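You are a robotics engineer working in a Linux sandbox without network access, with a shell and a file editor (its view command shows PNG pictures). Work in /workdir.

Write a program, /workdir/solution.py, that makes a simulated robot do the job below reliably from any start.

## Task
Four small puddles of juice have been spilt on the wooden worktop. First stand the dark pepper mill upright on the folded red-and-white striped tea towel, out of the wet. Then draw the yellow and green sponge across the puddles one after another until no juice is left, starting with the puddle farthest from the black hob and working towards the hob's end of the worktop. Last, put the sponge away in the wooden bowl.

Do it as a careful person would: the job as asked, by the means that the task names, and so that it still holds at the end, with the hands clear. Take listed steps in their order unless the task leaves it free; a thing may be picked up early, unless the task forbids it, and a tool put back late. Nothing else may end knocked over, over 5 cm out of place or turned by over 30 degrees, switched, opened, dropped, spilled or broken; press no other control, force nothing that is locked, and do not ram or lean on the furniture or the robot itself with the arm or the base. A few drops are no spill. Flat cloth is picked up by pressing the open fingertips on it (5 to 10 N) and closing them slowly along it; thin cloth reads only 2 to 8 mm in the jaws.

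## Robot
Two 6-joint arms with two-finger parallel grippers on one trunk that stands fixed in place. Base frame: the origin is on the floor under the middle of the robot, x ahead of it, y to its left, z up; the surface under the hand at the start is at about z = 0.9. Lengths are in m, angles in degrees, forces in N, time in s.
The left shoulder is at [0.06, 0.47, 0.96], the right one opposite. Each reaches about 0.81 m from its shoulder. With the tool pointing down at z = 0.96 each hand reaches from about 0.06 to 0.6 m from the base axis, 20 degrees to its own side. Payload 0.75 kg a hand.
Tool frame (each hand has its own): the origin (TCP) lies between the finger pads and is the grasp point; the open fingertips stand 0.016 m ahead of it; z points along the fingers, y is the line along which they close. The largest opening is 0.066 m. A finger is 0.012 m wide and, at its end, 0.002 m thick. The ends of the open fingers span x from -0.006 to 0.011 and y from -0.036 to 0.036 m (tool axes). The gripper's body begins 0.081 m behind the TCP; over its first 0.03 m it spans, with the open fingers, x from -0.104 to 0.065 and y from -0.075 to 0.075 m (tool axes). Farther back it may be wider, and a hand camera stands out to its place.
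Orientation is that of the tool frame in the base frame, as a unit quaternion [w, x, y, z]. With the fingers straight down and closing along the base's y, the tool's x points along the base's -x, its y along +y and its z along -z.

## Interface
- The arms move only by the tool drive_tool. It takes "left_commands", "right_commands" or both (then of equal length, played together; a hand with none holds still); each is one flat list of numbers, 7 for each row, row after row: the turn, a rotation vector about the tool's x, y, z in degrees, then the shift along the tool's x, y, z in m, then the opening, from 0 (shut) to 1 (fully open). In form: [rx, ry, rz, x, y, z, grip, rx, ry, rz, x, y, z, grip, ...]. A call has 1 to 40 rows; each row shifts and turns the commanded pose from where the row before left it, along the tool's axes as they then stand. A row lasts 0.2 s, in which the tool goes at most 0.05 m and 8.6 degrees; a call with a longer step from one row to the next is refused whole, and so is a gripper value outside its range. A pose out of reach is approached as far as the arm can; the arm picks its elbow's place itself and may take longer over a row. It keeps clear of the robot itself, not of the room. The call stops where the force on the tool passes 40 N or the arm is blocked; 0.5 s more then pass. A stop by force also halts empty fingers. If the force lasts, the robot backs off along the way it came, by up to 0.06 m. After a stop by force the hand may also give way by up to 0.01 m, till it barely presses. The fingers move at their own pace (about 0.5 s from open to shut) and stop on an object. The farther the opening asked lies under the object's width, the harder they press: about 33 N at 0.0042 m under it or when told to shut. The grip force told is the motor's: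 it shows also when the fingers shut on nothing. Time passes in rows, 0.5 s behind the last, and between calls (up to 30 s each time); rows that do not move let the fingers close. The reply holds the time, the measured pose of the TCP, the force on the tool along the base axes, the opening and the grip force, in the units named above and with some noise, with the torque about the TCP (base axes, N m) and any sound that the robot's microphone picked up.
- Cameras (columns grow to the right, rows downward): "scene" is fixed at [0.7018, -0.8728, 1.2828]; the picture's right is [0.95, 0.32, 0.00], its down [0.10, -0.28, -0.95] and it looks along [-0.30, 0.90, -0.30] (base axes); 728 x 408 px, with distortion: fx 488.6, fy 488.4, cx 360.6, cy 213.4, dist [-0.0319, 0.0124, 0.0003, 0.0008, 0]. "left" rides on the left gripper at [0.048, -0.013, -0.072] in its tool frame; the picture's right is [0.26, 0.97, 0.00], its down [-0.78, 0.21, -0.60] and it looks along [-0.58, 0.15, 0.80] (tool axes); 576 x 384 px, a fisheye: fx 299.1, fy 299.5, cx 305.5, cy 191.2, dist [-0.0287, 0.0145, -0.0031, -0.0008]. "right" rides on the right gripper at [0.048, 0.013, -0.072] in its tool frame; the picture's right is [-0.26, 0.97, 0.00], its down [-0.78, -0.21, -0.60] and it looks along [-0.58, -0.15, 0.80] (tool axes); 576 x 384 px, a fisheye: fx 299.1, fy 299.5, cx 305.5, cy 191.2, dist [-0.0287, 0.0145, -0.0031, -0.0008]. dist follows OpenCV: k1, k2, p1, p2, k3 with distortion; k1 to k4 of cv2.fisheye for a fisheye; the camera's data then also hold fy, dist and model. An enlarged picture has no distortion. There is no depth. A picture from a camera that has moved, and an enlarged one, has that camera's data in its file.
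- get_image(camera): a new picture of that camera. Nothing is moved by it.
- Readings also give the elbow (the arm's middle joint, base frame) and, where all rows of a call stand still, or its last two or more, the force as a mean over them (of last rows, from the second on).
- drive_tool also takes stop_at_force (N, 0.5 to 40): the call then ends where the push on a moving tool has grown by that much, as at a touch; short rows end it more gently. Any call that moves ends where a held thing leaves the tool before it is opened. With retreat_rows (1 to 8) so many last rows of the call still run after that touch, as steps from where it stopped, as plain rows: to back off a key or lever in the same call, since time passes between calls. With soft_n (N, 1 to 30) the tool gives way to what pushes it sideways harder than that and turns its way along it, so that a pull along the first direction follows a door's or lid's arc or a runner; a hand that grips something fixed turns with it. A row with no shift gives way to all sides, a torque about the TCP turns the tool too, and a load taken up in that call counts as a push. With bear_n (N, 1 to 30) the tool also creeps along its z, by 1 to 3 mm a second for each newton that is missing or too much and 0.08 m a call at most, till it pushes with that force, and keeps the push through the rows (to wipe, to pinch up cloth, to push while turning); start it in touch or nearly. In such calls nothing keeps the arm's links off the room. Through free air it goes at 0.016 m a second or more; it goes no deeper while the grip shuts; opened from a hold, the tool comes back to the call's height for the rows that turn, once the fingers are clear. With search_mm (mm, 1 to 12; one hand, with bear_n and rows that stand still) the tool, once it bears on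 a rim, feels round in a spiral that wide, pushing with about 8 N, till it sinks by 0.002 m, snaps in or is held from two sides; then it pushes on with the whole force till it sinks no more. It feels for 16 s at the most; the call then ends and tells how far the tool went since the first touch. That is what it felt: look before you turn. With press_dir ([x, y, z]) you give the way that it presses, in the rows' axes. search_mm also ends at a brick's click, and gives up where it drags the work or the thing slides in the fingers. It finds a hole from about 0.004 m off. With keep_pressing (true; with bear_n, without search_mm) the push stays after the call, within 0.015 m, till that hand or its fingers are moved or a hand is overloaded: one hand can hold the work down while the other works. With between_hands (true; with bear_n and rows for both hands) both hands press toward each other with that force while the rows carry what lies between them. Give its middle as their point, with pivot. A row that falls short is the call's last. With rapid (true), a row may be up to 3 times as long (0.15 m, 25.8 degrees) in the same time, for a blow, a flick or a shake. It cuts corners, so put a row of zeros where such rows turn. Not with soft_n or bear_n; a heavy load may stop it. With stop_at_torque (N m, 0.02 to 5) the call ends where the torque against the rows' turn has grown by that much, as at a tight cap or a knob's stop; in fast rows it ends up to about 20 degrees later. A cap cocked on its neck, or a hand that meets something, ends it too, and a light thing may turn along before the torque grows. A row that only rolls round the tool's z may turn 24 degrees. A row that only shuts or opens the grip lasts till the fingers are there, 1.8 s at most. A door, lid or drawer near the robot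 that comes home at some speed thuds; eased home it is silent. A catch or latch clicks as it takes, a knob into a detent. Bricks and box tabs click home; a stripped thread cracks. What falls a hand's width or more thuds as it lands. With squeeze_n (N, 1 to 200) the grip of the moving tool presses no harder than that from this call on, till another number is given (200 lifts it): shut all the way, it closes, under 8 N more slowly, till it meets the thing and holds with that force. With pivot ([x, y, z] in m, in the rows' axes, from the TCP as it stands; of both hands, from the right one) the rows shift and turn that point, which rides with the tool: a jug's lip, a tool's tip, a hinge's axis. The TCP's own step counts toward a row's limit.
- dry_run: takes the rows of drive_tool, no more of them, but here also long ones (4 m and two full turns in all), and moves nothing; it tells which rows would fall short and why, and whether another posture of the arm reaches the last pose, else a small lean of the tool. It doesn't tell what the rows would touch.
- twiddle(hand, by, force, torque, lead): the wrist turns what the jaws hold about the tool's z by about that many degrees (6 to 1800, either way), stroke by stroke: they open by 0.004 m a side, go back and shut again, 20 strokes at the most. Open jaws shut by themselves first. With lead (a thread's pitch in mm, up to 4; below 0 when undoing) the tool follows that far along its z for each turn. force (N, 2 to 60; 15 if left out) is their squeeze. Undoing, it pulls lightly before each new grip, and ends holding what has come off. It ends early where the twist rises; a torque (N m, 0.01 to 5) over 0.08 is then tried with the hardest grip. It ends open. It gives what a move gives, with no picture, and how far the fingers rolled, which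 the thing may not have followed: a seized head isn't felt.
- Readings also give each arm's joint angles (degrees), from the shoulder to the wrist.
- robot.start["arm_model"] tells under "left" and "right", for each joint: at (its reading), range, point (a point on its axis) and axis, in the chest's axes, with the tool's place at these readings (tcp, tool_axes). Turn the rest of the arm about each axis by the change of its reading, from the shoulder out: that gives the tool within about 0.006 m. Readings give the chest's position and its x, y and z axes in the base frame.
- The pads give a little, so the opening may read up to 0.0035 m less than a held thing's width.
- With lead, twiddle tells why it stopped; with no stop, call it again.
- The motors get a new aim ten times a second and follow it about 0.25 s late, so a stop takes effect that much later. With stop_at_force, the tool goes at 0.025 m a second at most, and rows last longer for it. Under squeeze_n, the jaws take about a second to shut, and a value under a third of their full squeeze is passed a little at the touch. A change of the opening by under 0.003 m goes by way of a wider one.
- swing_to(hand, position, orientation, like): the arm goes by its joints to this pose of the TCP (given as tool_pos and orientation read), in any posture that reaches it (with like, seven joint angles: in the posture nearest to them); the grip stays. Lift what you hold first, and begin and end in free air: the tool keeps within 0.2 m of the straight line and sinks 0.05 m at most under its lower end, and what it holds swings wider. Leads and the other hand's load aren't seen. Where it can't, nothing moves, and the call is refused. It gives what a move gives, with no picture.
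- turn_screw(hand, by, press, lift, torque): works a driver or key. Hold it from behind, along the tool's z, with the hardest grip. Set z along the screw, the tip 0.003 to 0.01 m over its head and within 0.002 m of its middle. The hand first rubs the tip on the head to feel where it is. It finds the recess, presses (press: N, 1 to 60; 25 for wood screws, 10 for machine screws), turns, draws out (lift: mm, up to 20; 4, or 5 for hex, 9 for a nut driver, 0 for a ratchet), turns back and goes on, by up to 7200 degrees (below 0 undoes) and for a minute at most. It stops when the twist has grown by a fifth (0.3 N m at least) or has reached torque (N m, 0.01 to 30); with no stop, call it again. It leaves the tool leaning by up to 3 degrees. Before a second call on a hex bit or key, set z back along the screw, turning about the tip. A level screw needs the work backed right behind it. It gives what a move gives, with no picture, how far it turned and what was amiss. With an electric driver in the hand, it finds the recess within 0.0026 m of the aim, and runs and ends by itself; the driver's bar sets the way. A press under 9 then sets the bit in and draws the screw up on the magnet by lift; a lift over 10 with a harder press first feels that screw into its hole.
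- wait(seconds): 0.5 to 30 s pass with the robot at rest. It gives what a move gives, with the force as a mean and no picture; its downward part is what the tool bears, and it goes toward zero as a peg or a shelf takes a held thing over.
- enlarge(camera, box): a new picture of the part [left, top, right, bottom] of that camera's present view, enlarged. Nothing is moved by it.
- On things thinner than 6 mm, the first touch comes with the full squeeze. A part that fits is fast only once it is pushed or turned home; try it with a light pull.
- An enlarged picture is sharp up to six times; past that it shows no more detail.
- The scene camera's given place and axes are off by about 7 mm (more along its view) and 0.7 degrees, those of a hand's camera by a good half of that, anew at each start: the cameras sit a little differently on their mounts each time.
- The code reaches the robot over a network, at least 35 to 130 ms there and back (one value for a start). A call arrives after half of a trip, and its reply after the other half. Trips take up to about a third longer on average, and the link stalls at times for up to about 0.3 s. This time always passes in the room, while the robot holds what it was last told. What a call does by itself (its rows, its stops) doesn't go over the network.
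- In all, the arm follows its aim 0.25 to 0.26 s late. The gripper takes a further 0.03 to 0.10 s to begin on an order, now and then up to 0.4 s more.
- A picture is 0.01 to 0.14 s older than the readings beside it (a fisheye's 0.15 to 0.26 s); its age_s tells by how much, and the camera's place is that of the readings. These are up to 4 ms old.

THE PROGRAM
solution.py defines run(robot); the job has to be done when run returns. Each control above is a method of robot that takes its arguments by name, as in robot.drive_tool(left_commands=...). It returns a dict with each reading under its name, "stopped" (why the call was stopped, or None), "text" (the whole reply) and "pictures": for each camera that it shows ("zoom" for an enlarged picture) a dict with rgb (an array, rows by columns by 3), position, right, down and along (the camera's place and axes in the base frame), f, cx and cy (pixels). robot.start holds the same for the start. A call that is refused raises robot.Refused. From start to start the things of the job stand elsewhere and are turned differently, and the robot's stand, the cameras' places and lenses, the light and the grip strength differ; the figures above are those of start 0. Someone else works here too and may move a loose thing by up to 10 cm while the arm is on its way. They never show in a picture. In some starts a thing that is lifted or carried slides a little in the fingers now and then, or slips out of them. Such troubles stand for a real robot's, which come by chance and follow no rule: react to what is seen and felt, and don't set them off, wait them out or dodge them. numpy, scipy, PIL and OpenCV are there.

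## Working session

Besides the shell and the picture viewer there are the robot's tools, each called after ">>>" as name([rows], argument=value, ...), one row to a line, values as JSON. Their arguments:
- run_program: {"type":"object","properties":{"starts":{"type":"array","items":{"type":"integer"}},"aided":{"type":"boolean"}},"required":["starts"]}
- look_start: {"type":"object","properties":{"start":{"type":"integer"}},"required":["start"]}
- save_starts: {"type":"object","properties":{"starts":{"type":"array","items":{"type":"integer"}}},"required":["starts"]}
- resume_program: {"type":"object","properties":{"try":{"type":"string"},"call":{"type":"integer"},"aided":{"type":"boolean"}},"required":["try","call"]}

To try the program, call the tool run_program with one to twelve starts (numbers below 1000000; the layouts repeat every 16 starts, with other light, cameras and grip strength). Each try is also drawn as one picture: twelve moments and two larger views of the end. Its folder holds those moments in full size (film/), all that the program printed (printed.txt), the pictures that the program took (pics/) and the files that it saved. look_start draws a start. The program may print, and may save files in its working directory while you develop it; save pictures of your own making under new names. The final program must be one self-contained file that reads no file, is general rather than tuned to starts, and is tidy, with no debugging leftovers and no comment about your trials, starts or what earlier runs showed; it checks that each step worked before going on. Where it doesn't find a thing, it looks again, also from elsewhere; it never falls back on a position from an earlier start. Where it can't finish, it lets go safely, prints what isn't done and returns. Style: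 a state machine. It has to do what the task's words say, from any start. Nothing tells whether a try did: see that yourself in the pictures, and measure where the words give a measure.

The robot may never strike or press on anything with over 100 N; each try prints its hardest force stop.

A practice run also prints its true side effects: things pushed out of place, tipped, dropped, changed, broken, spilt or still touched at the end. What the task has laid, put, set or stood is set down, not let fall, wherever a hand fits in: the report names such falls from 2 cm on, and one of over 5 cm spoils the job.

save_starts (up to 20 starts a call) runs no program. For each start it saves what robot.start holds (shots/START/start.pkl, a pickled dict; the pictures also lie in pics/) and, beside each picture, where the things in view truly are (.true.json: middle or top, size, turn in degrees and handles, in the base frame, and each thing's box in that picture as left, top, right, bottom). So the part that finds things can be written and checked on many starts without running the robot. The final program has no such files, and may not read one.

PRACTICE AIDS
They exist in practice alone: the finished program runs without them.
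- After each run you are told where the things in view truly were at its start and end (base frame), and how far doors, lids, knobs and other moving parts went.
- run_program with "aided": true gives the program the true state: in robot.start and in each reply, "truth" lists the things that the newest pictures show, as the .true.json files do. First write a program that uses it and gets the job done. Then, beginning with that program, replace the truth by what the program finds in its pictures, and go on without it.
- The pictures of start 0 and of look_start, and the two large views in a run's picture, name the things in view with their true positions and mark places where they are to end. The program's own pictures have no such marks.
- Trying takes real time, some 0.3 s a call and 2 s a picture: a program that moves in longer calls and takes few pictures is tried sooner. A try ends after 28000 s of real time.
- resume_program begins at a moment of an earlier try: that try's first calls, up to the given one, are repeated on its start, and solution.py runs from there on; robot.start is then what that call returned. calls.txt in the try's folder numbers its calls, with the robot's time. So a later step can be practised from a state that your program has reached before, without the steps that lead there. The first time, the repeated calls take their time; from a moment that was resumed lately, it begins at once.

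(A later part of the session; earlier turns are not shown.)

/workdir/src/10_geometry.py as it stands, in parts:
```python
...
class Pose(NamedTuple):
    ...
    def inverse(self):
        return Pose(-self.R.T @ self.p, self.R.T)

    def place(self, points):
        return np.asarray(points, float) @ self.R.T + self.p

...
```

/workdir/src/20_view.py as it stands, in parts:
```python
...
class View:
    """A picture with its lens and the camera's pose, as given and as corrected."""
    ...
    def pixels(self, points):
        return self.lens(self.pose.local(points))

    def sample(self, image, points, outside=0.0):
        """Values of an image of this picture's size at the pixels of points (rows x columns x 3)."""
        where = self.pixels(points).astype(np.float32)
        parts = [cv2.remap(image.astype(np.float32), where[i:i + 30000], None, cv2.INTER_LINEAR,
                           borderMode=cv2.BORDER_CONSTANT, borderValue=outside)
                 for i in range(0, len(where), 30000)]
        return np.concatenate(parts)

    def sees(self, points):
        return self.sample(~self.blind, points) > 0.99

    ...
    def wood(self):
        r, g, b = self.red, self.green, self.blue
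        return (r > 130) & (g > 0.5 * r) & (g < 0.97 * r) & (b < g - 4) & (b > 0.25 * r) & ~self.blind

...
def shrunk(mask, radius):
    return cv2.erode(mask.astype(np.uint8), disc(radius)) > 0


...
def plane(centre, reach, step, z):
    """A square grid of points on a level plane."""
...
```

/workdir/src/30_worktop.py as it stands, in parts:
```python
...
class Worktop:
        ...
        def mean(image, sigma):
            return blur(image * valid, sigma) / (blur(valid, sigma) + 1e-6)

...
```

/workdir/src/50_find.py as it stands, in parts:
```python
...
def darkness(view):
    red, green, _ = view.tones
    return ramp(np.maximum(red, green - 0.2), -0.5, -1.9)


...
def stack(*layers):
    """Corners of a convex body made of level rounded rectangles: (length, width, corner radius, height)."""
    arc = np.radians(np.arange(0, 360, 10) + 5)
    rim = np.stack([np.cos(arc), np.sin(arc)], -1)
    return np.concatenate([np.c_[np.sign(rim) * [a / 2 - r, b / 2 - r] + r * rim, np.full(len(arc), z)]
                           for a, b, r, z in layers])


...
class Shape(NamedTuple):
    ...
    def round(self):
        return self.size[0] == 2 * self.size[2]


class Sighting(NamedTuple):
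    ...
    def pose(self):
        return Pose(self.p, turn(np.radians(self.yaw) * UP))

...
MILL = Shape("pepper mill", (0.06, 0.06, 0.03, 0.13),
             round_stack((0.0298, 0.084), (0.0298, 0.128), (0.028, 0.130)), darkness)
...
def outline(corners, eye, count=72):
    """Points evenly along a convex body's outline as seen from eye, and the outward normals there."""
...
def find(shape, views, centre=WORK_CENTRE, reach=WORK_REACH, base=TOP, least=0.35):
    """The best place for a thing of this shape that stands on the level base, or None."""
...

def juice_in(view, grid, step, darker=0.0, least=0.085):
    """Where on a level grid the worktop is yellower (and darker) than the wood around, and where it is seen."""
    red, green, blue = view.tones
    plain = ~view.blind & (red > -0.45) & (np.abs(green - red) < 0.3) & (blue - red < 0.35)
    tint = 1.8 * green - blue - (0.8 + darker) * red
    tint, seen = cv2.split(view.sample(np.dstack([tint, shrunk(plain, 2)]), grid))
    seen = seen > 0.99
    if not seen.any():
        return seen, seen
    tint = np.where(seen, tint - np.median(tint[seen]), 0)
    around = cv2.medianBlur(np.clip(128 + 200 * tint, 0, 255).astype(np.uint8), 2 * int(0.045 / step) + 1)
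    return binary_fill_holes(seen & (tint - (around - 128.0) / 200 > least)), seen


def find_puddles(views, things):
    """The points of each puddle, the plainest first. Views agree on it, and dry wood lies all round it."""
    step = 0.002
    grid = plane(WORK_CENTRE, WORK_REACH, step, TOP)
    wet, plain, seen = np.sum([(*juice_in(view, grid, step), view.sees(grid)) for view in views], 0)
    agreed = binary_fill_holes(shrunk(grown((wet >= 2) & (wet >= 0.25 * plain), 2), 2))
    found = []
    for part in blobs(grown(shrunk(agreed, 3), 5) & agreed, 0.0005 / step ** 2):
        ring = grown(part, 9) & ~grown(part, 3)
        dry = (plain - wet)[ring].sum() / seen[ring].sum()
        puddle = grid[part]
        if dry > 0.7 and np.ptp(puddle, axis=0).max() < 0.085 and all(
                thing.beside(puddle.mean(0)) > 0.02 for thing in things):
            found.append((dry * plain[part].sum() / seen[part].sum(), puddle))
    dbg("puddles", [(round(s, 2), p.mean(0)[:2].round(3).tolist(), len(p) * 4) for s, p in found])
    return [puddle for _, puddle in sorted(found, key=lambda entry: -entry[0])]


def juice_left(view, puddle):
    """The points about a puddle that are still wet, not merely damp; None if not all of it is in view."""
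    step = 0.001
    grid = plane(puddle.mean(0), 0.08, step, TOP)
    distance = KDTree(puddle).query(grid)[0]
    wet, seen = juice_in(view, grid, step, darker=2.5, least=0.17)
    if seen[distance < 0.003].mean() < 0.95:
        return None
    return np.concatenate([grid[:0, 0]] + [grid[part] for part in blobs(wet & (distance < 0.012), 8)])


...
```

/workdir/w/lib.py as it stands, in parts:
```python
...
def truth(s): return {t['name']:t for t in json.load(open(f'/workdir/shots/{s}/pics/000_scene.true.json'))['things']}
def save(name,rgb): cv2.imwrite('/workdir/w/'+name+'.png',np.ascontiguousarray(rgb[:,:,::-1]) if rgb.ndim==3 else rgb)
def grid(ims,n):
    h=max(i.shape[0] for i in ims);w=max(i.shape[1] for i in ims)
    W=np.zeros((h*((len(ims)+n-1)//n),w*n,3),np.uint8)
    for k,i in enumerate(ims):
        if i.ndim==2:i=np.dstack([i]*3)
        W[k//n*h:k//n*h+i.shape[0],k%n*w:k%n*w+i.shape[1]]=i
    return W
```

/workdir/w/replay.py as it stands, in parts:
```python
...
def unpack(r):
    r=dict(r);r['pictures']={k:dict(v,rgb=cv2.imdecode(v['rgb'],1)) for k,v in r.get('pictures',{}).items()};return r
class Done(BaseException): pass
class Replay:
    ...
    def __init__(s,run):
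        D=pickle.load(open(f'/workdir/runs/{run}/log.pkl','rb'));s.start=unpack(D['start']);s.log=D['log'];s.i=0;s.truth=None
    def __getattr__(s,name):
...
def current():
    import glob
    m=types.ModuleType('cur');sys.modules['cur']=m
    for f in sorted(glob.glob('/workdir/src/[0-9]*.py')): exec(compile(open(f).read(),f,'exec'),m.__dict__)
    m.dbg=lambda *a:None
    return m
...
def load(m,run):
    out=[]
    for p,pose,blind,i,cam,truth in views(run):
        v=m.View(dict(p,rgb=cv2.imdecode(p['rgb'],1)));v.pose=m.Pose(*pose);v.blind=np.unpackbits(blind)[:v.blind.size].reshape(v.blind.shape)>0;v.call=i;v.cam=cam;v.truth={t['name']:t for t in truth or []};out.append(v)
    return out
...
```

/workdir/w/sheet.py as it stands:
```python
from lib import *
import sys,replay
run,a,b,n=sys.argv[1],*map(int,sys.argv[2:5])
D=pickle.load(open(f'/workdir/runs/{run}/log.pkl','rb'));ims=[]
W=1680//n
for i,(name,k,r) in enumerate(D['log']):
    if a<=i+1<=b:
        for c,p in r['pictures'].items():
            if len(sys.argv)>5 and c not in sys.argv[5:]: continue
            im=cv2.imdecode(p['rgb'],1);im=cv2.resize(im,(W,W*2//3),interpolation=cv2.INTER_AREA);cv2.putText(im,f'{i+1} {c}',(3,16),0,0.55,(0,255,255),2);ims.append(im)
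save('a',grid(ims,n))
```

```bash
cd /workdir; for d in runs/013*; do echo "#### $d"; cat $d/printed.txt; grep -vE "down|choose|puddles|black" $d/notes.txt | sed -n '6,$p' | sed 's/np.float64//g; s/array//g' | cut -c1-130 | awk '/approach_sponge/{f=1} f' | head -70; done
```

```text
#### runs/013_start13
Not done: not all juice is wiped up.
[60] == approach_sponge
[60] plan 1.0885 right [0.6056 0.028  0.9445] 32.2816 64.0 (([0.575, 0.029, 0.944]), 20.156780083676672)
[63] find sponge 1 (([0.6116, 0.0316, 0.9   ]), 68, 0.96)
[63] == shove_sponge
[65] find sponge 1 (([0.6103, 0.0305, 0.9   ]), 68, 0.94)
[73] find sponge 1 (([0.5875, 0.0326, 0.9   ]), 56, 0.95)
[73] == approach_sponge
[73] plan 0.4669 right [0.575  0.0144 0.928 ] 55.6628 54.0 None
[75] find sponge 1 (([0.588 , 0.0316, 0.9   ]), 56, 0.99)
[75] == grip_sponge
[77] find sponge 1 (([0.5873, 0.0298, 0.9   ]), 56, 0.93)
[82] at [-1.2819  1.3691  1.042 ]
[83] STOPPED stopped in row 1 (right hand): the held thing left the tool; the commanded pose is now the measured one
[85] took 0.0428 6.3
[87] ({'centre': [0.588, 0.035, 0.927], 'corners': [[0.64, 0.052, 0.931], [0.588, 0.089, 0.913], [0.539, 0.018, 0.923], [0.584, -0
[87] == wipe
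[87] stroke 0.4933 ((0.021603517590670303), 0.055, 0.055) 57.635 0.5838 0.5836
[91] pressed [-5.0036  6.0962 -0.7357] ({'centre': [0.515, 0.155, 0.917], 'corners': [[0.565, 0.175, 0.929], [0.514, 0.211, 0.908]
[94] == check_puddle
[99] left [44, 132]
[99] == wipe
[99] stroke 0.5297 ((0.023631398409091564), 0.055, 0.055) 58.5622 0.5826 0.5825
[103] pressed [-4.4693  6.4347 -0.4399] ({'centre': [0.506, 0.162, 0.917], 'corners': [[0.555, 0.183, 0.929], [0.503, 0.217, 0.908
[106] == check_puddle
[110] left [8, 55]
[110] == regrip_sponge
[114] == approach_sponge
[114] plan 0.4345 right [0.5749 0.0117 0.928 ] 55.5855 54.0 None
[117] find sponge 1 (([ 0.5344, -0.0318,  0.9   ]), 50, 0.6)
[117] == approach_sponge
[117] plan 0.4581 right [ 0.5203 -0.0487  0.928 ] 50.0917 46.0 None
[119] find sponge 1 (([ 0.5319, -0.0323,  0.9   ]), 50, 0.94)
[119] == grip_sponge
[121] find sponge 1 (([ 0.531 , -0.0332,  0.9   ]), 49, 0.9)
[126] at [0.0902 1.2853 1.9562]
[127] took 0.0433 5.7
[129] ({'centre': [0.529, -0.028, 0.925], 'corners': [[0.583, -0.017, 0.93], [0.541, 0.025, 0.935], [0.478, -0.039, 0.922], [0.52,
[129] == wipe
[129] stroke 0.9142 ((0.02152744256943674), 0.04, 0.025) 58.9589 0.5964 0.5955
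[132] STOPPED stopped in row 6 (right hand): the force on the tool passed its limit at 40 N (the readings are from after the stop)
[135] pressed [-6.4162  4.8595  0.6682] ({'centre': [0.47, 0.172, 0.917], 'corners': [[0.52, 0.193, 0.929], [0.467, 0.227, 0.907],
[138] == check_puddle
[143] left [0, 55]
[143] == wipe
[143] stroke 1.2307 ((0.020409740736781347), 0.055, -0.005) 68.9306 0.5906 0.5993
[147] pressed [-7.8499  4.788  -0.5445] ({'centre': [0.445, 0.186, 0.917], 'corners': [[0.49, 0.216, 0.929], [0.432, 0.24, 0.907],
[150] == check_puddle
[154] left [0, 65]
[154] == regrip_sponge
[158] == approach_sponge
[158] plan 0.5079 right [ 0.5166 -0.0499  0.928 ] 49.2814 46.0 None
[161] find sponge 1 (([ 0.5264, -0.0312,  0.9   ]), 46, 0.93)
[161] == grip_sponge
[163] find sponge 1 (([ 0.525 , -0.0317,  0.9   ]), 45, 0.9)
[168] at [-0.7102  1.9738  1.8811]
[169] STOPPED stopped in row 1 (right hand): the held thing left the tool; the commanded pose is now the measured one
[171] took 0.0427 5.8
[173] ({'centre': [0.526, -0.028, 0.929], 'corners': [[0.581, -0.022, 0.933], [0.538, 0.025, 0.915], [0.475, -0.035, 0.926], [0.51
[173] == wipe
[173] stroke 1.2643 ((0.02031964191438066), 0.055, -0.005) 69.2252 0.5901 0.5988
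[177] pressed [-4.2631  3.6813 -0.5645] ({'centre': [0.45, 0.185, 0.917], 'corners': [[0.495, 0.213, 0.929], [0.438, 0.239, 0.909]
[180] == check_puddle
[185] left [18, 64]
[185] == wipe
[185] stroke 0.0741 ((0.022397935032990077), 0.055, 0.055) 64.1181 0.5231 0.5473
[189] pressed [-3.9858  4.6133 -0.8718] ({'centre': [0.518, 0.069, 0.917], 'corners': [[0.566, 0.093, 0.929], [0.511, 0.124, 0.908
[192] == check_puddle
[197] left [0, 12]
[197] == wipe
[197] stroke 0.5357 ((0.043407078724382354), 0.055, -0.005) 73.9814 0.4966 0.5158
#### runs/013_start14
Done.
[60] == approach_sponge
[60] plan 0.2235 right [ 0.5837 -0.0841  0.928 ] 41.0432 38.0 None
[63] find sponge 1 (([ 0.589 , -0.0796,  0.9   ]), 41, 0.97)
[63] == grip_sponge
[65] find sponge 1 (([ 0.5879, -0.0799,  0.9   ]), 41, 0.96)
[70] at [ 0.5493 -0.0385  1.9188]
[71] STOPPED stopped in row 1 (right hand): the held thing left the tool; the commanded pose is now the measured one
[72] STOPPED stopped (right hand): the held thing left the tool; the commanded pose is now the measured one
[74] took 0.0424 6.2
[76] ({'centre': [0.586, -0.078, 0.93], 'corners': [[0.641, -0.074, 0.933], [0.598, -0.025, 0.921], [0.532, -0.081, 0.927], [0.572
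[76] == wipe
[76] stroke 0.1364 ((0.019208423396086683), 0.055, 0.055) 64.3818 0.4879 0.5116
[80] pressed [-4.3514  5.5381  0.6632] ({'centre': [0.469, 0.008, 0.918], 'corners': [[0.516, 0.035, 0.928], [0.458, 0.062, 0.912]
[83] == check_puddle
[88] left [26, 46]
[88] == wipe
[88] stroke 0.0685 ((0.040483548010110414), 0.055, 0.055) 65.8488 0.4948 0.5185
[92] pressed [-4.9581  5.4227 -1.2596] ({'centre': [0.46, 0.025, 0.918], 'corners': [[0.506, 0.053, 0.929], [0.447, 0.078, 0.912],
[95] == check_puddle
[99] left [0, 23]
[99] == regrip_sponge
[103] == approach_sponge
[103] plan 0.1871 right [ 0.5818 -0.0851  0.928 ] 40.5981 38.0 None
[106] find sponge 1 (([ 0.5837, -0.0746,  0.9   ]), 38, 0.97)
[106] == grip_sponge
[108] find sponge 1 (([ 0.5825, -0.0747,  0.9   ]), 38, 0.95)
[113] at [ 0.3114 -0.4911  0.8597]
[114] STOPPED stopped in row 1 (right hand): the held thing left the tool; the commanded pose is now the measured one
[115] STOPPED stopped (right hand): the held thing left the tool; the commanded pose is now the measured one
[117] took 0.0428 6.2
[119] ({'centre': [0.579, -0.073, 0.935], 'corners': [[0.634, -0.074, 0.939], [0.597, -0.021, 0.923], [0.526, -0.071, 0.931], [0.5
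[119] == wipe
[119] stroke 0.1199 ((0.041354276094254565), 0.055, 0.055) 56.0818 0.5044 0.5044
[123] pressed [-2.376   3.5232  0.0073] ({'centre': [0.459, 0.012, 0.917], 'corners': [[0.51, 0.029, 0.928], [0.459, 0.067, 0.909]
[126] == check_puddle
[131] left [0, 18]
[131] == wipe
[131] stroke 0.1108 ((0.021434672269893734), 0.055, 0.055) 69.0587 0.4176 0.4637
[135] pressed [0.0173 3.2367 0.2224] ({'centre': [0.474, -0.08, 0.918], 'corners': [[0.52, -0.052, 0.928], [0.462, -0.027, 0.909],
[138] == check_puddle
[143] left [0, 0]
[143] == wipe
[143] stroke 0.1988 ((0.01938287876297111), 0.055, 0.025) 71.8139 0.3623 0.409
[147] pressed [ 0.638   3.0288 -1.0424] ({'centre': [0.45, -0.156, 0.917], 'corners': [[0.494, -0.125, 0.928], [0.434, -0.103, 0.9
[150] == check_puddle
[155] left [14, 305]
[155] == wipe
[155] stroke 0.1261 ((0.03426092170669666), 0.055, 0.04) 73.5728 0.3584 0.415
[159] pressed [-0.5755  3.3534 -2.6727] ({'centre': [0.449, -0.151, 0.917], 'corners': [[0.492, -0.119, 0.929], [0.432, -0.099, 0.
[162] == check_puddle
[166] left [0, 0]
[166] == wipe
[166] stroke 0.2224 ((0.020434899195236226), 0.055, 0.025) 62.7062 0.3103 0.3574
[170] pressed [ 0.9106  2.4075 -0.5673] ({'centre': [0.447, -0.252, 0.917], 'corners': [[0.495, -0.228, 0.928], [0.44, -0.197, 0.9
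[173] == check_puddle
[178] left [0, 0]
[178] == stow_sponge
[181] find bowl 2 (([ 0.5738, -0.2998,  0.9   ]), 0, 0.69)
[187] find bowl 2 (([ 0.575 , -0.2997,  0.9   ]), 0, 0.73)
[187] release [ 0.5743 -0.3011  0.948 ] 18.3016 14.3711
[190] ({'centre': [0.582, -0.301, 0.935], 'corners': [[0.631, -0.322, 0.942], [0.617, -0.26, 0.924], [0.533, -0.281, 0.937], [0.54
[192] ({'centre': [0.581, -0.301, 0.937], 'corners': [[0.632, -0.321, 0.945], [0.617, -0.261, 0.923], [0.53, -0.282, 0.929], [0.54
[193] == check_sponge
[195] green 5080
[195] == finish
[197] cpu 85.4736
#### runs/013_start3
Not done: not all juice is wiped up.
[60] == approach_sponge
[60] plan 1.2392 right [ 0.5722 -0.1769  0.9445] 9.497 50.0 (([ 0.573, -0.172,  0.944]), -26.41538834486995)
[63] find sponge 1 (([ 0.5786, -0.1757,  0.9   ]), 45, 0.99)
[63] == shove_sponge
[65] find sponge 1 (([ 0.5778, -0.1756,  0.9   ]), 45, 1.0)
[73] find sponge 1 (([ 0.5833, -0.175 ,  0.9   ]), 12, 0.95)
[73] == approach_sponge
[73] plan 0.0253 right [ 0.5755 -0.1767  0.928 ] 12.1338 38.0 None
[75] find sponge 1 (([ 0.583 , -0.1754,  0.9   ]), 11, 0.83)
[75] == grip_sponge
[77] find sponge 1 (([ 0.5822, -0.1753,  0.9   ]), 12, 0.79)
[82] at [1.2735 0.619  2.8167]
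[83] STOPPED stopped in row 1 (right hand): the held thing left the tool; the commanded pose is now the measured one
[84] STOPPED stopped (right hand): the held thing left the tool; the commanded pose is now the measured one
[86] took 0.0459 4.3
[87] STOPPED stopped in row 2 (right hand): the held thing left the tool; the commanded pose is now the measured one
[88] STOPPED stopped (right hand): the held thing left the tool; the commanded pose is now the measured one
[91] ({'centre': [0.576, -0.173, 0.927], 'corners': [[0.625, -0.198, 0.933], [0.614, -0.134, 0.917], [0.528, -0.148, 0.922], [0.53
[91] == wipe
[91] stroke 0.2337 ((0.018425767228650226), 0.055, 0.055) 64.026 0.4911 0.5142
[95] pressed [-1.9188  4.0502 -0.2137] ({'centre': [0.472, 0.006, 0.918], 'corners': [[0.52, 0.03, 0.928], [0.464, 0.06, 0.91], [0
[98] == check_puddle
[103] left [38, 60]
[103] == wipe
[103] stroke 0.0707 ((0.037828859879289314), 0.055, 0.055) 65.3969 0.5018 0.5248
[107] pressed [-3.2338  4.8391 -1.3563] ({'centre': [0.465, 0.026, 0.917], 'corners': [[0.513, 0.052, 0.928], [0.455, 0.08, 0.909]
[110] == check_puddle
[114] left [18, 33]
[114] == regrip_sponge
[118] == approach_sponge
[118] plan 0.0 right [ 0.5744 -0.1768  0.928 ] 11.5064 38.0 None
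[121] find sponge 1 (([ 0.5792, -0.1711,  0.9   ]), 8, 0.89)
[121] == grip_sponge
[123] find sponge 1 (([ 0.5786, -0.1702,  0.9   ]), 8, 0.81)
[128] at [-0.5071  0.1161 -0.9786]
[129] STOPPED stopped in row 1 (right hand): the held thing left the tool; the commanded pose is now the measured one
[131] took 0.0438 6.5
[133] ({'centre': [0.577, -0.166, 0.936], 'corners': [[0.624, -0.191, 0.948], [0.617, -0.13, 0.924], [0.531, -0.141, 0.926], [0.53
[133] == wipe
[133] stroke 0.176 ((0.03330437134869229), 0.055, 0.04) 25.5604 0.5559 0.4984
[137] pressed [-0.1572  2.0008  0.2287] ({'centre': [0.429, 0.005, 0.917], 'corners': [[0.482, -0.005, 0.929], [0.457, 0.051, 0.90
[140] == check_puddle
[145] left [0, 63]
[145] == wipe
[145] stroke 0.1701 ((0.016300159492599258), 0.055, 0.055) 55.5159 0.5008 0.5005
[149] pressed [-2.7269  5.1782 -2.2748] ({'centre': [0.454, 0.012, 0.916], 'corners': [[0.505, 0.03, 0.929], [0.455, 0.066, 0.905]
[152] == check_puddle
[156] left [8, 26]
[156] == wipe
[156] stroke 0.1128 ((0.021436420506242535), 0.055, 0.055) 68.4579 0.4174 0.4633
[160] pressed [ 0.1476  3.3299 -0.5938] ({'centre': [0.473, -0.08, 0.917], 'corners': [[0.519, -0.051, 0.929], [0.462, -0.027, 0.9
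[163] == check_puddle
[168] left [0, 14]
[168] == wipe
[168] stroke 0.17 ((0.04357083169933861), 0.055, 0.055) 98.0069 0.4138 0.5081
[172] pressed [-0.4775  2.7665 -2.8164] ({'centre': [0.459, -0.073, 0.916], 'corners': [[0.492, -0.113, 0.915], [0.484, -0.026, 0.
[175] == check_puddle
[179] left [0, 12]
[179] == wipe
[179] stroke 0.0701 ((0.019142893236711988), 0.055, 0.055) 81.2105 0.3681 0.4509
[183] pressed [ 0.476   1.8011 -0.9305] ({'centre': [0.478, -0.158, 0.916], 'corners': [[0.515, -0.119, 0.929], [0.455, -0.109, 0.
[186] == check_puddle
[191] left [20, 380]
[191] == wipe
[191] stroke 0.0639 ((0.029034751202108383), 0.055, 0.055) 73.0699 0.3559 0.4228
[195] pressed [ 0.3189  3.7812 -2.3784] ({'centre': [0.462, -0.155, 0.916], 'corners': [[0.504, -0.122, 0.929], [0.445, -0.104, 0.
[198] == check_puddle
[202] left [0, 102]
[202] == regrip_sponge
[206] == approach_sponge
```

```bash
cd /workdir/w; cat > zooms.py <<'E'
from lib import *
import replay,sys
run=sys.argv[1];n=int(sys.argv[2]) if len(sys.argv)>2 else 99
D=pickle.load(open(f'/workdir/runs/{run}/log.pkl','rb'));ims=[]
for i,(name,k,r) in enumerate(D['log']):
    if name=='enlarge':
        im=cv2.imdecode(r['pictures']['zoom']['rgb'],1);h,w=im.shape[:2]
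        im=cv2.resize(im,(420,320),interpolation=cv2.INTER_AREA);cv2.putText(im,f'{i+1} {k["camera"]} {w}x{h}',(3,16),0,0.55,(0,0,255),2);ims.append(im)
save('a',grid(ims[:n],4))
E
python3 zooms.py 013_start14
```

```text
(no output)
```

View /workdir/w/a.png

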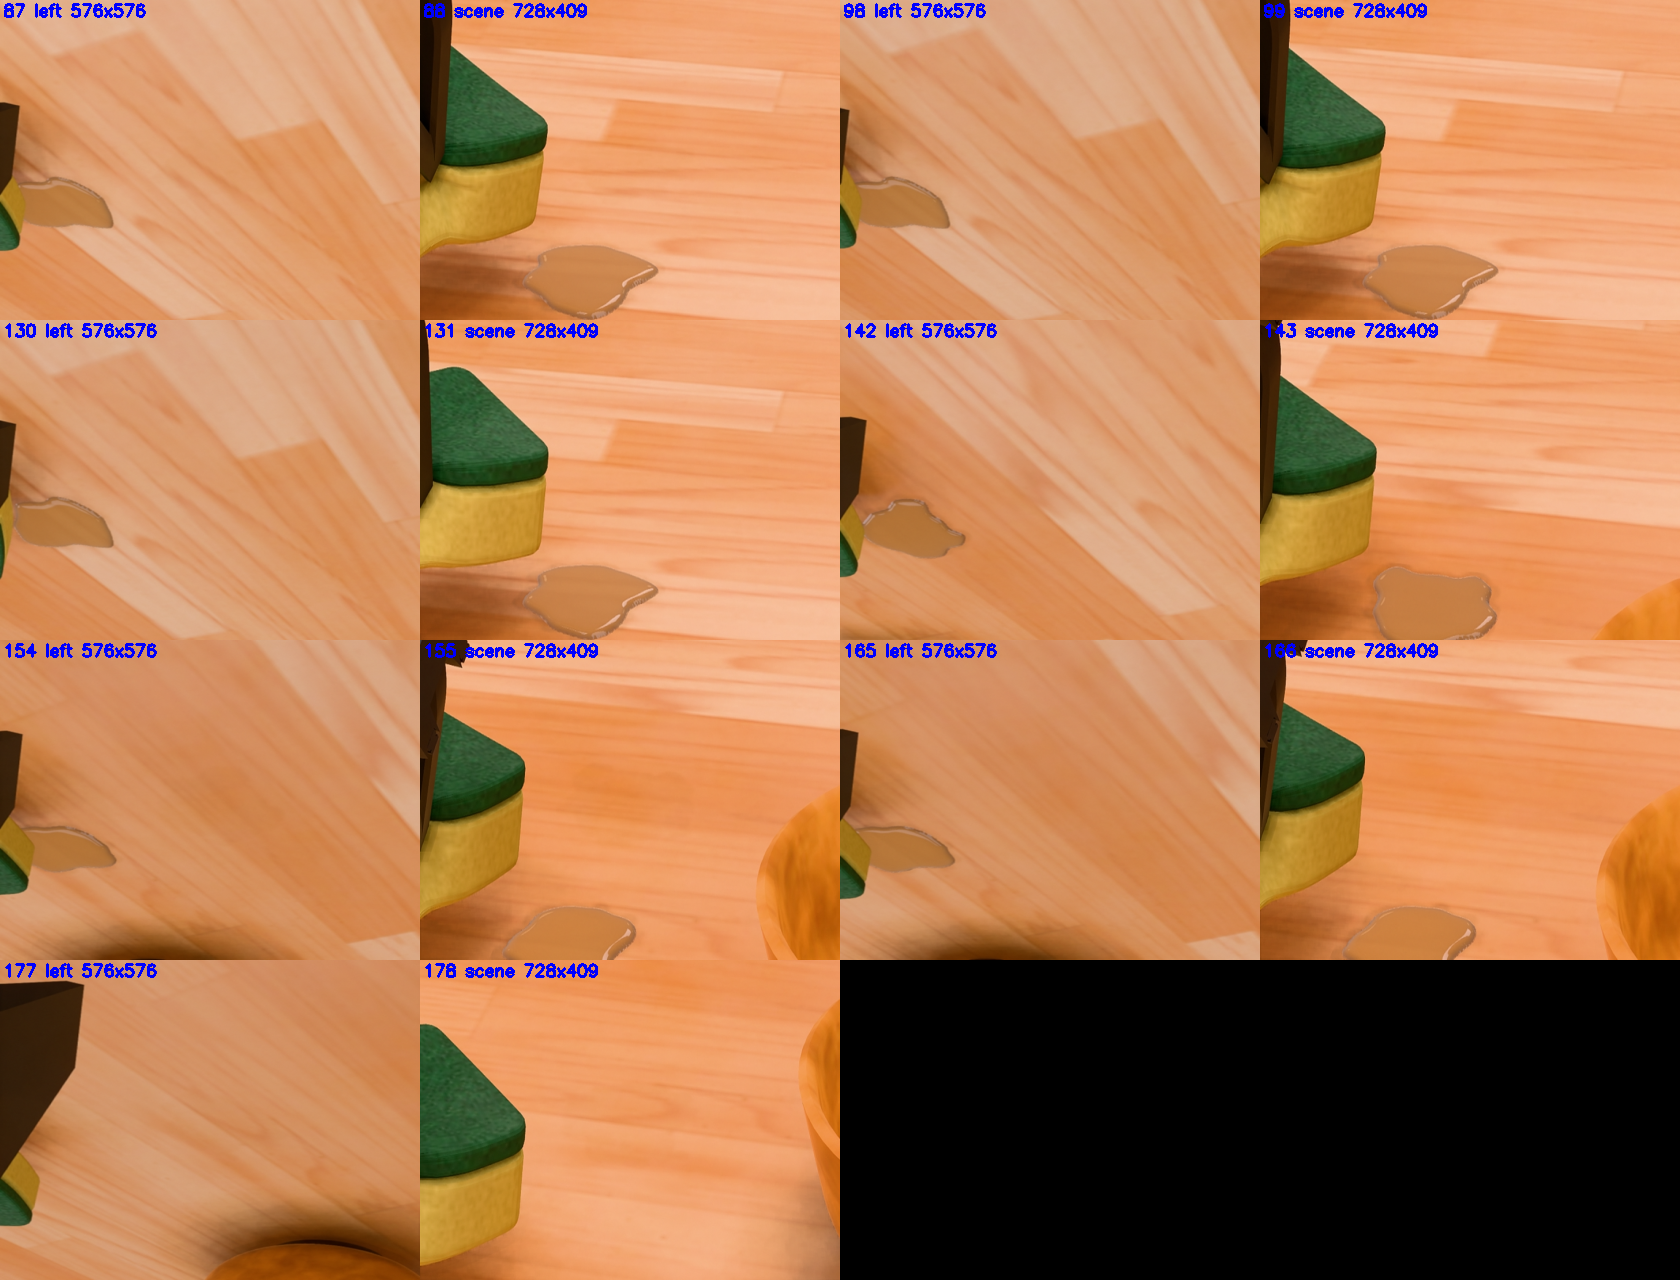

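```bash
cd /workdir/w; (python3 replay.py 013_start13 013_start14 >/dev/null &) ; python3 replay.py 013_start3 > /dev/null; sleep 100; ls ../runs/013*/views.pkl; cat > t_j.py <<'E'
from lib import *
import replay,sys
m=replay.current()
def local(img,seen,step):
    img=np.where(seen,img-np.median(img[seen]),0)
    return img-(cv2.medianBlur(np.clip(128+200*img,0,255).astype(np.uint8),2*int(0.045/step)+1)-128.0)/200
data=[]
for run in sys.argv[1:]:
    A=replay.load(m,run)
    V=[v for v in A if v.fisheye][:10]
    P=sorted(m.find_puddles(V,[])[:4],key=lambda p:-p.mean(0)[1])
    for v in A:
        if v.fisheye or v.call<60 or (v.cam=='scene' and v.focal[0]<600): continue
        k=int(np.argmin([np.linalg.norm(v.pixels(p.mean(0))-np.array(v.rgb.shape[1::-1])/2) for p in P]))
        for j in (k,k+1):
            if j>3: continue
            p=P[j];grid=m.plane(p.mean(0),0.08,0.001,0.9)
            wet,seen=m.juice_in(v,grid,0.001)
            d=m.KDTree(p).query(grid)[0]
            reg=(d<0.012)&seen if j==k else m.shrunk(d<0.002,5)&seen
            if reg.sum()<100: continue
            F=np.stack([local(v.sample(t,grid),seen,0.001) for t in v.tones],-1)
            data.append((run,v.call,v.cam,j==k,F[reg].astype(np.float16)))
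pickle.dump(data,open('juice.pkl','wb'))
print(len(data))
E

```

```text
../runs/013_start13/views.pkl
../runs/013_start3/views.pkl
```

```bash
cd /workdir/w; sleep 45; ls ../runs/013*/views.pkl; python3 t_j.py 010_start13 013_start13 013_start14 013_start3; cat > t_k.py <<'E'
import pickle,numpy as np
D=pickle.load(open('juice.pkl','rb'))
pos=[(d[:3],d[4].astype(float)) for d in D if not d[3]];neg=[(d[:3],d[4].astype(float)) for d in D if d[3]]
print(len(pos),len(neg))
for k,f in pos[::4]: print(k,np.median(f,0).round(3))
res=[]
for g in np.arange(0,1.3,0.1):
  for b in np.arange(-0.8,0.3,0.05):
    w=np.array([-1,g,b])
    P=min(np.median(f@w) for k,f in pos);N=max(np.sort(f@w)[-8] for k,f in neg)
    res.append((P/N,g,b,P,N))
for r in sorted(res)[::-1][:8]: print(np.round(r,3))
E
python3 t_k.py
```

```text
../runs/013_start13/views.pkl
../runs/013_start14/views.pkl
../runs/013_start3/views.pkl
128
60 68
('010_start13', 94, 'left') [-0.171 -0.221 -0.477]
('013_start13', 98, 'left') [-0.165 -0.233 -0.542]
('013_start13', 142, 'left') [-0.159 -0.227 -0.525]
('013_start13', 184, 'left') [-0.168 -0.233 -0.541]
('013_start13', 207, 'left') [-0.265 -0.229 -0.293]
('013_start13', 230, 'left') [-0.147 -0.175 -0.449]
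('013_start13', 276, 'left') [-0.211 -0.233 -0.405]
('013_start14', 98, 'left') [-0.174 -0.234 -0.549]
('013_start14', 142, 'left') [-0.18  -0.16  -0.373]
('013_start14', 165, 'left') [-0.157 -0.182 -0.47 ]
('013_start3', 113, 'left') [-0.186 -0.238 -0.521]
('013_start3', 155, 'left') [-0.183 -0.236 -0.52 ]
('013_start3', 178, 'left') [-0.184 -0.168 -0.372]
('013_start3', 201, 'left') [-0.168 -0.198 -0.461]
('013_start3', 241, 'left') [-0.169 -0.198 -0.469]
[ 2.382  0.3   -0.1    0.101  0.043]
[ 2.334  0.4   -0.1    0.078  0.034]
[ 2.263  0.3   -0.05   0.075  0.033]
[ 2.249  0.2   -0.1    0.125  0.055]
[ 2.212  0.4   -0.15   0.104  0.047]
[ 2.198  0.2   -0.05   0.098  0.045]
[ 2.168  0.3   -0.15   0.128  0.059]
[ 2.121  0.1   -0.05   0.121  0.057]
```

```bash
cd /workdir/w; cat > t_j2.py <<'E'
from lib import *
import replay,sys
m=replay.current()
def local(img,seen,step):
    img=np.where(seen,img-np.median(img[seen]),0)
    return img-(cv2.medianBlur(np.clip(128+200*img,0,255).astype(np.uint8),2*int(0.045/step)+1)-128.0)/200
data=[]
for run,calls in (('008_start14',(31,36,55,80)),('009_start12',(30,46,62)),('009_start4',(30,45,61))):
    A=replay.load(m,run)
    V=[v for v in A if v.fisheye][:9]
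    P=sorted(m.find_puddles(V,[])[:4],key=lambda p:-p.mean(0)[1])
    D=pickle.load(open(f'/workdir/runs/{run}/log.pkl','rb'));sc=[v for v in A if not v.fisheye]
    for c in calls:
        v=m.View(replay.unpack(D['log'][c-1][2])['pictures']['zoom']);v.pose=sc[0].pose@sc[0].given.inverse()@v.given
        for p in P:
            grid=m.plane(p.mean(0),0.08,0.001,0.9)
            wet,seen=m.juice_in(v,grid,0.001)
            d=m.KDTree(p).query(grid)[0]
            reg=m.shrunk(d<0.002,5)&seen
            if reg.sum()<300: continue
            F=np.stack([local(v.sample(t,grid),seen,0.001) for t in v.tones],-1)
            data.append((run,c,'scene',False,F[reg].astype(np.float16)));print(run,c,np.median(v.red[v.wood()]).round(),np.median(F[reg],0).round(3))
pickle.dump(data,open('juice2.pkl','wb'))
E
python3 t_j2.py; cat > t_k.py <<'E'
import pickle,numpy as np
D=pickle.load(open('juice.pkl','rb'))+pickle.load(open('juice2.pkl','rb'))
pos=[(d[:3],d[4].astype(float)) for d in D if not d[3]];neg=[(d[:3],d[4].astype(float)) for d in D if d[3]]
res=[]
for g in np.arange(0,2.5,0.1):
  for b in np.arange(-1.5,0.3,0.05):
    w=np.array([-1,g,b])
    P=np.array([np.median(f@w) for k,f in pos]);N=max(np.sort(f@w)[-8] for k,f in neg)
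    res.append((P.min()/N,g,b,P.min(),np.percentile(P,10),np.median(P),N))
for r in sorted(res)[::-1][:8]: print(np.round(r,3))
E
python3 t_k.py
```

```text
008_start14 80 249.0 [-0.038 -0.101 -0.279]
008_start14 80 249.0 [-0.043 -0.075 -0.243]
008_start14 80 249.0 [-0.037 -0.033 -0.162]
[ 0.833  0.3   -0.15   0.049  0.139  0.18   0.059]
[ 0.833  0.3   -0.1    0.035  0.128  0.155  0.043]
[ 0.83   0.4   -0.15   0.039  0.125  0.159  0.047]
[ 0.83   0.4   -0.2    0.053  0.141  0.182  0.064]
[ 0.818  0.2   -0.1    0.045  0.14   0.178  0.055]
[ 0.794  0.5   -0.25   0.057  0.142  0.185  0.071]
[ 0.77   0.5   -0.3    0.068  0.161  0.209  0.088]
[ 0.768  0.6   -0.35   0.072  0.157  0.212  0.094]
```

```bash
cd /workdir; python3 - <<'E'
p='src/50_find.py'
s=open(p).read()
a=s.index('def juice_in(');b=s.index('def find_puddles(')
s=s[:a]+'''def standing_out(view, weights, least, grid, step):
    """Where on a level grid this mix of the tones exceeds that of the wood around, and where wood is seen."""
    red, green, blue = view.tones
    plain = ~view.blind & (red > -0.45) & (np.abs(green - red) < 0.3) & (blue - red < 0.35)
    tint, seen = cv2.split(view.sample(np.dstack([np.dstack(view.tones) @ weights, shrunk(plain, 2)]), grid))
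    seen = seen > 0.99
    if not seen.any():
        return seen, seen
    tint = np.where(seen, tint - np.median(tint[seen]), 0)
    around = cv2.medianBlur(np.clip(128 + 200 * tint, 0, 255).astype(np.uint8), 2 * int(0.045 / step) + 1)
    return binary_fill_holes(seen & (tint - (around - 128.0) / 200 > least)), seen


'''+s[b:]
s=s.replace("""    wet, plain, seen = np.sum([(*juice_in(view, grid, step), view.sees(grid)) for view in views], 0)
""","""    yellower = (-0.8, 1.8, -1.0), 0.085
    wet, plain, seen = np.sum([(*standing_out(view, *yellower, grid, step), view.sees(grid)) for view in views], 0)
""")
s=s.replace("""    wet, seen = juice_in(view, grid, step, darker=2.5, least=0.17)
""","""    duller = (-1.0, 0.3, -0.13), 0.07
    wet, seen = standing_out(view, *duller, grid, step)
""")
open(p,'w').write(s)
E
cd w; cat > t_j.py <<'E'
from lib import *
import replay,sys
m=replay.current()
n=lambda x: None if x is None else len(x)
for run in sys.argv[1:]:
    A=replay.load(m,run)
    V=[v for v in A if v.fisheye][:10]
    P=sorted(m.find_puddles(V,[])[:4],key=lambda p:-p.mean(0)[1]);out=[]
    for v in A:
        if v.fisheye or v.call<60 or (v.cam=='scene' and v.focal[0]<600): continue
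        k=int(np.argmin([np.linalg.norm(v.pixels(p.mean(0))-np.array(v.rgb.shape[1::-1])/2) for p in P]))
        out.append((v.call,k,n(m.juice_left(v,P[k]))))
    print(run,out)
A=replay.load(m,'008_start14')
V=[v for v in A if v.fisheye][:9]
P=sorted(m.find_puddles(V,[])[:4],key=lambda p:-p.mean(0)[1])
D=pickle.load(open(f'/workdir/runs/008_start14/log.pkl','rb'))
sc=[v for v in A if not v.fisheye]
for c in (80,89,99):
    v=m.View(replay.unpack(D['log'][c-1][2])['pictures']['zoom'])
    v.pose=sc[0].pose@sc[0].given.inverse()@v.given
    print(c,[n(m.juice_left(v,p)) for p in P])
E
python3 t_j.py 010_start13 013_start13 013_start14 013_start3; python3 sheet.py 013_start13 181 200 4 >/dev/null; grep -E "^\[(29|30|31)[0-9]\]" ../runs/013_start13/notes.txt | cut -c1-330
```

```text
010_start13 [(94, 0, 0), (103, 0, 0), (177, 0, 0), (186, 0, 0)]
013_start13 [(98, 0, 0), (99, 0, 0), (109, 0, 0), (110, 0, 0), (142, 0, 0), (143, 0, 0), (153, 0, 0), (154, 0, 0), (184, 0, 0), (185, 0, 0), (196, 1, 0), (197, 1, 0), (207, 1, 0), (208, 1, 0), (219, 2, 0), (220, 2, 0), (230, 2, 0), (231, 2, 0), (265, 2, 0), (266, 2, 0), (276, 2, 0), (277, 2, 0), (288, 3, 0), (289, 3, 0), (299, 3, 0), (300, 3, 0)]
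013_start14 [(87, 0, 0), (88, 0, 0), (98, 0, 0), (99, 0, 0), (130, 0, 0), (131, 0, 0), (142, 1, 0), (143, 1, 0), (154, 2, 0), (155, 2, 0), (165, 2, 0), (166, 2, 0), (177, 3, 0), (178, 3, 0)]
013_start3 [(102, 0, 0), (103, 0, 0), (113, 0, 0), (114, 0, 0), (144, 0, 0), (145, 0, 0), (155, 0, 0), (156, 0, 0), (167, 1, 0), (168, 1, 0), (178, 1, 0), (179, 1, 0), (190, 2, 0), (191, 2, 0), (201, 2, 0), (202, 2, 0), (230, 2, 0), (231, 2, 0), (241, 2, 0), (242, 2, 0), (272, 2, 0), (273, 2, 0), (284, 3, 0), (285, 3, 0)]
80 [265, 289, None, None]
89 [247, 1049, 0, None]
99 [254, 1058, 0, 276]
[293] pressed [-0.9903  5.1098 -0.43  ] ({'centre': [0.51, -0.122, 0.918], 'corners': [[0.561, -0.104, 0.928], [0.508, -0.067, 0.911], [0.459, -0.137, 0.908], [0.508, -0.174, 0.927]], 'top_z': 0.938}, array([ 0.4985, -0.1347,  0.9321]), 0.0425, 5.9)
[296] == check_puddle
[300] left [0, 0]
[300] == choose
[300] == stow_sponge
[303] find bowl 2 (array([ 0.6291, -0.2271,  0.9   ]), 0, 0.85)
[308] find bowl 2 (array([ 0.6271, -0.2261,  0.9   ]), 0, 0.91)
[308] release [ 0.6266 -0.2274  0.948 ] 23.2801 23.0355
[311] ({'centre': [0.637, -0.222, 0.93], 'corners': [[0.686, -0.237, 0.94], [0.668, -0.177, 0.924], [0.586, -0.208, 0.927], [0.607, -0.266, 0.925]], 'top_z': 0.953}, array([ 0.6261, -0.2266,  0.9447]), 0.0424, 5.1)
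[313] ({'centre': [0.635, -0.222, 0.937], 'corners': [[0.688, -0.235, 0.945], [0.667, -0.179, 0.948], [0.582, -0.21, 0.93], [0.603, -0.266, 0.926]], 'top_z': 0.957}, array([ 0.6262, -0.2269,  0.9445]), 0.0656, 0.1)
[314] == check_sponge
[316] green 5968
[316] == choose
[316] == finish
[318] cpu 137.2223
```

View /workdir/runs/013_start13/film.png

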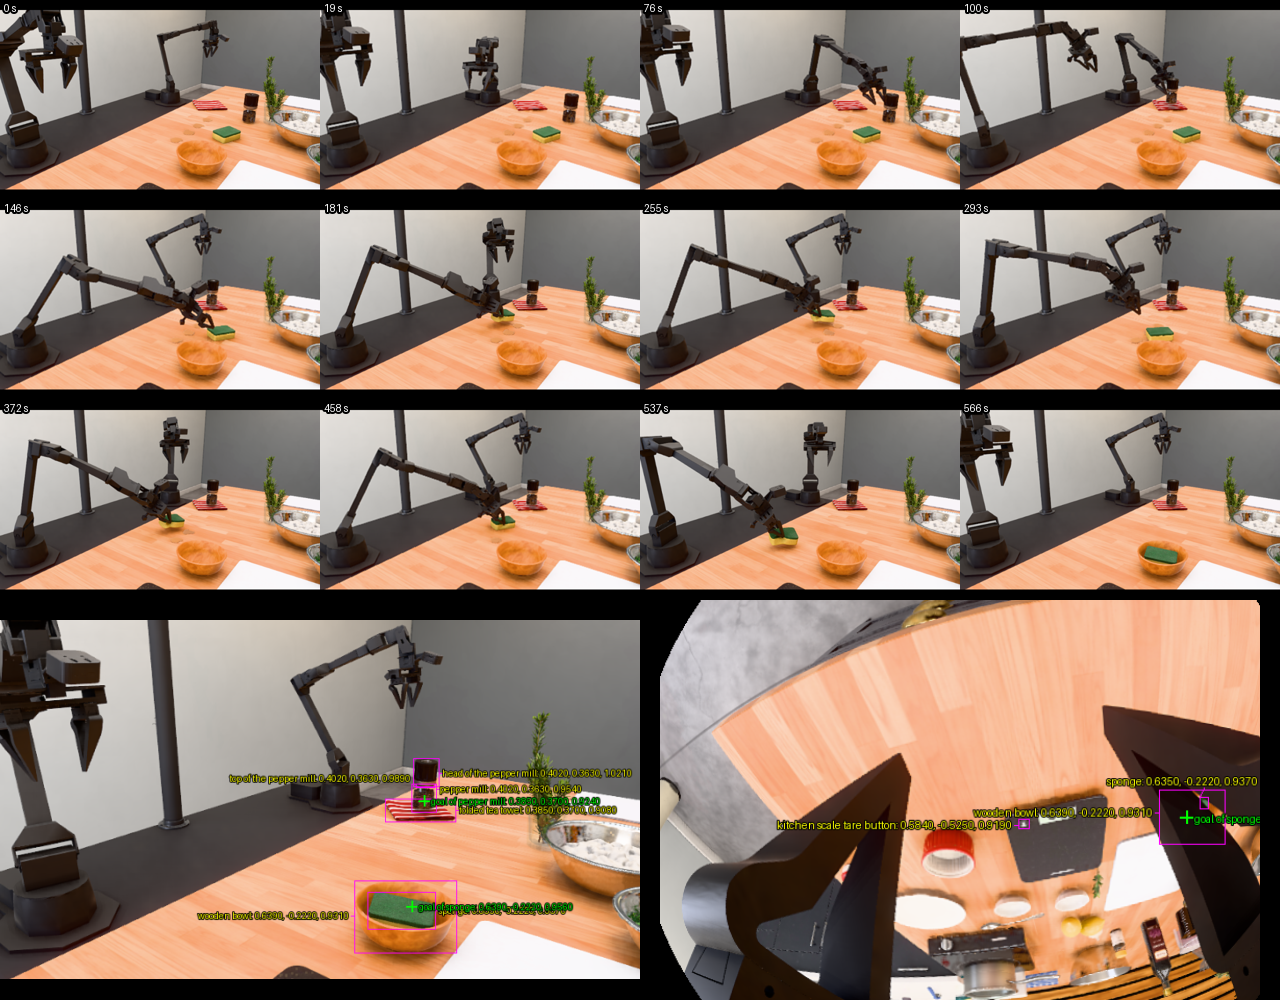

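```bash
cd /workdir/w; sed -n '10,40p' ../runs/013_start13/notes.txt | cut -c1-200; cat > track.py <<'E'
import pickle,sys,numpy as np
D=pickle.load(open(f'/workdir/runs/{sys.argv[1]}/log.pkl','rb'));last={}
for i,(name,k,r) in enumerate(D['log']):
    for t in r.get('truth') or []:
        if t['name'] in sys.argv[2:]:
            c=np.array(t['centre'])
            if t['name'] not in last or np.abs(c-last[t['name']]).max()>0.0015:
                print(i+1,name,k.get('camera',''),t['name'],c,t.get('tilt',''));last[t['name']]=c
E
python3 track.py 013_start13 "pepper mill" "wooden bowl" "folded tea towel"
```

```text
[27] == approach_mill
[30] find pepper mill 1 (array([0.6269, 0.2706, 0.9   ]), 0, 0.61)
[30] == grip_mill
[32] find pepper mill 1 (array([0.6207, 0.2796, 0.9   ]), 0, 0.39)
[35] at [ 1.2618  0.3481 -0.4057]
[36] took 0.0552 32.9
[37] ({'centre': [0.641, 0.276, 0.937], 'yaw': -34.0, 'tilt': 0, 'foot_top_z': [0.9, 0.974]}, array([0.6221, 0.2795, 0.9626]), 0.0552, 32.9)
[37] == carry_mill
[39] ({'centre': [0.643, 0.278, 0.981], 'yaw': -34.0, 'tilt': 1, 'foot_top_z': [0.943, 1.018]}, array([0.6236, 0.2805, 1.0063]), 0.0552, 32.8)
[41] ({'centre': [0.399, 0.364, 0.98], 'yaw': -32.0, 'tilt': 1, 'foot_top_z': [0.942, 1.017]}, array([0.3803, 0.3685, 1.0056]), 0.0552, 32.8)
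[44] find tea towel 2 (array([0.3813, 0.3669, 0.9   ]), 41, 0.67)
[44] == place_mill
[45] down -0.018 0.0
[46] down -0.015 0.0001
[47] down -0.012 -0.0002
[48] down -0.009 -0.0001
[49] down -0.006 0.0006
[50] down -0.003 0.0011
[51] down -0.0 0.0009
[52] down 0.003 0.0024
[53] down 0.006 0.0048
[54] ({'centre': [0.402, 0.363, 0.954], 'yaw': -32.0, 'tilt': 0, 'foot_top_z': [0.916, 0.991]}, array([0.3836, 0.3676, 0.9788]), 0.0552, 33.0)
[57] == check_mill
[60] find tea towel 3 (array([0.3816, 0.368 , 0.9   ]), 131, 0.36)
[60] find pepper mill 3 (array([0.3994, 0.3629, 0.917 ]), 0, 0.63)
[60] == choose
[60] == approach_sponge
[60] plan 1.0885 right [0.6056 0.028  0.9445] 32.2816 64.0 (array([0.575, 0.029, 0.944]), 20.156780083676672)
[63] find sponge 1 (array([0.6116, 0.0316, 0.9   ]), 68, 0.96)
[63] == shove_sponge
[65] find sponge 1 (array([0.6103, 0.0305, 0.9   ]), 68, 0.94)
1 swing_to  pepper mill [0.632 0.272 0.937] 0
1 swing_to  folded tea towel [0.385 0.37  0.908] 0
1 swing_to  wooden bowl [ 0.635 -0.222  0.931] 0
35 drive_tool  pepper mill [0.639 0.272 0.937] 0
36 drive_tool  pepper mill [0.641 0.276 0.937] 0
38 drive_tool  pepper mill [0.643 0.278 0.981] 1
40 drive_tool  pepper mill [0.399 0.364 0.98 ] 1
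45 drive_tool  pepper mill [0.4   0.364 0.972] 0
46 drive_tool  pepper mill [0.4   0.364 0.969] 1
47 drive_tool  pepper mill [0.4   0.364 0.966] 1
48 drive_tool  pepper mill [0.401 0.364 0.963] 1
49 drive_tool  pepper mill [0.4   0.364 0.961] 1
50 drive_tool  pepper mill [0.4   0.365 0.958] 1
51 drive_tool  pepper mill [0.4   0.364 0.955] 1
53 drive_tool  pepper mill [0.402 0.363 0.954] 0
310 drive_tool  wooden bowl [ 0.639 -0.222  0.931] 0
```

```bash
cd /workdir/w; cat > t_m.py <<'E'
from lib import *
import replay,sys
m=replay.current();ims=[]
for run,c in (('013_start13',32),('010_start13',32),('013_start14',32),('013_start3',32)):
    v=[v for v in replay.load(m,run) if v.call==c][0]
    t=np.array(v.truth['pepper mill']['centre'])
    s=m.find(m.MILL,[v],t,0.16);print(run,t,s.p.round(4),s.quality)
    im=v.rgb.copy();dk=np.dstack([(m.darkness(v)*255*np.where(v.blind,0.4,1)).astype(np.uint8)]*3)
    for I in (im,dk):
        pts,_=m.outline(s.pose.place(m.MILL.corners),v.pose.p)
        for u in v.pixels(pts): cv2.circle(I,(int(u[0]+.5),int(u[1]+.5)),1,(255,0,255),-1)
        ims.append(I[40:,120:560])
save('a',grid(ims,4))
E
python3 t_m.py
```

```text
013_start13 [0.632 0.272 0.937] [0.6275 0.2706 0.9   ] 0.7361111111111112
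010_start13 [0.632 0.272 0.937] [0.6285 0.2703 0.9   ] 0.7083333333333334
013_start14 [0.582 0.122 0.937] [0.5842 0.1213 0.9   ] 0.7170386645529006
013_start3 [0.582 0.122 0.937] [0.5849 0.1227 0.9   ] 0.732392387257682
```

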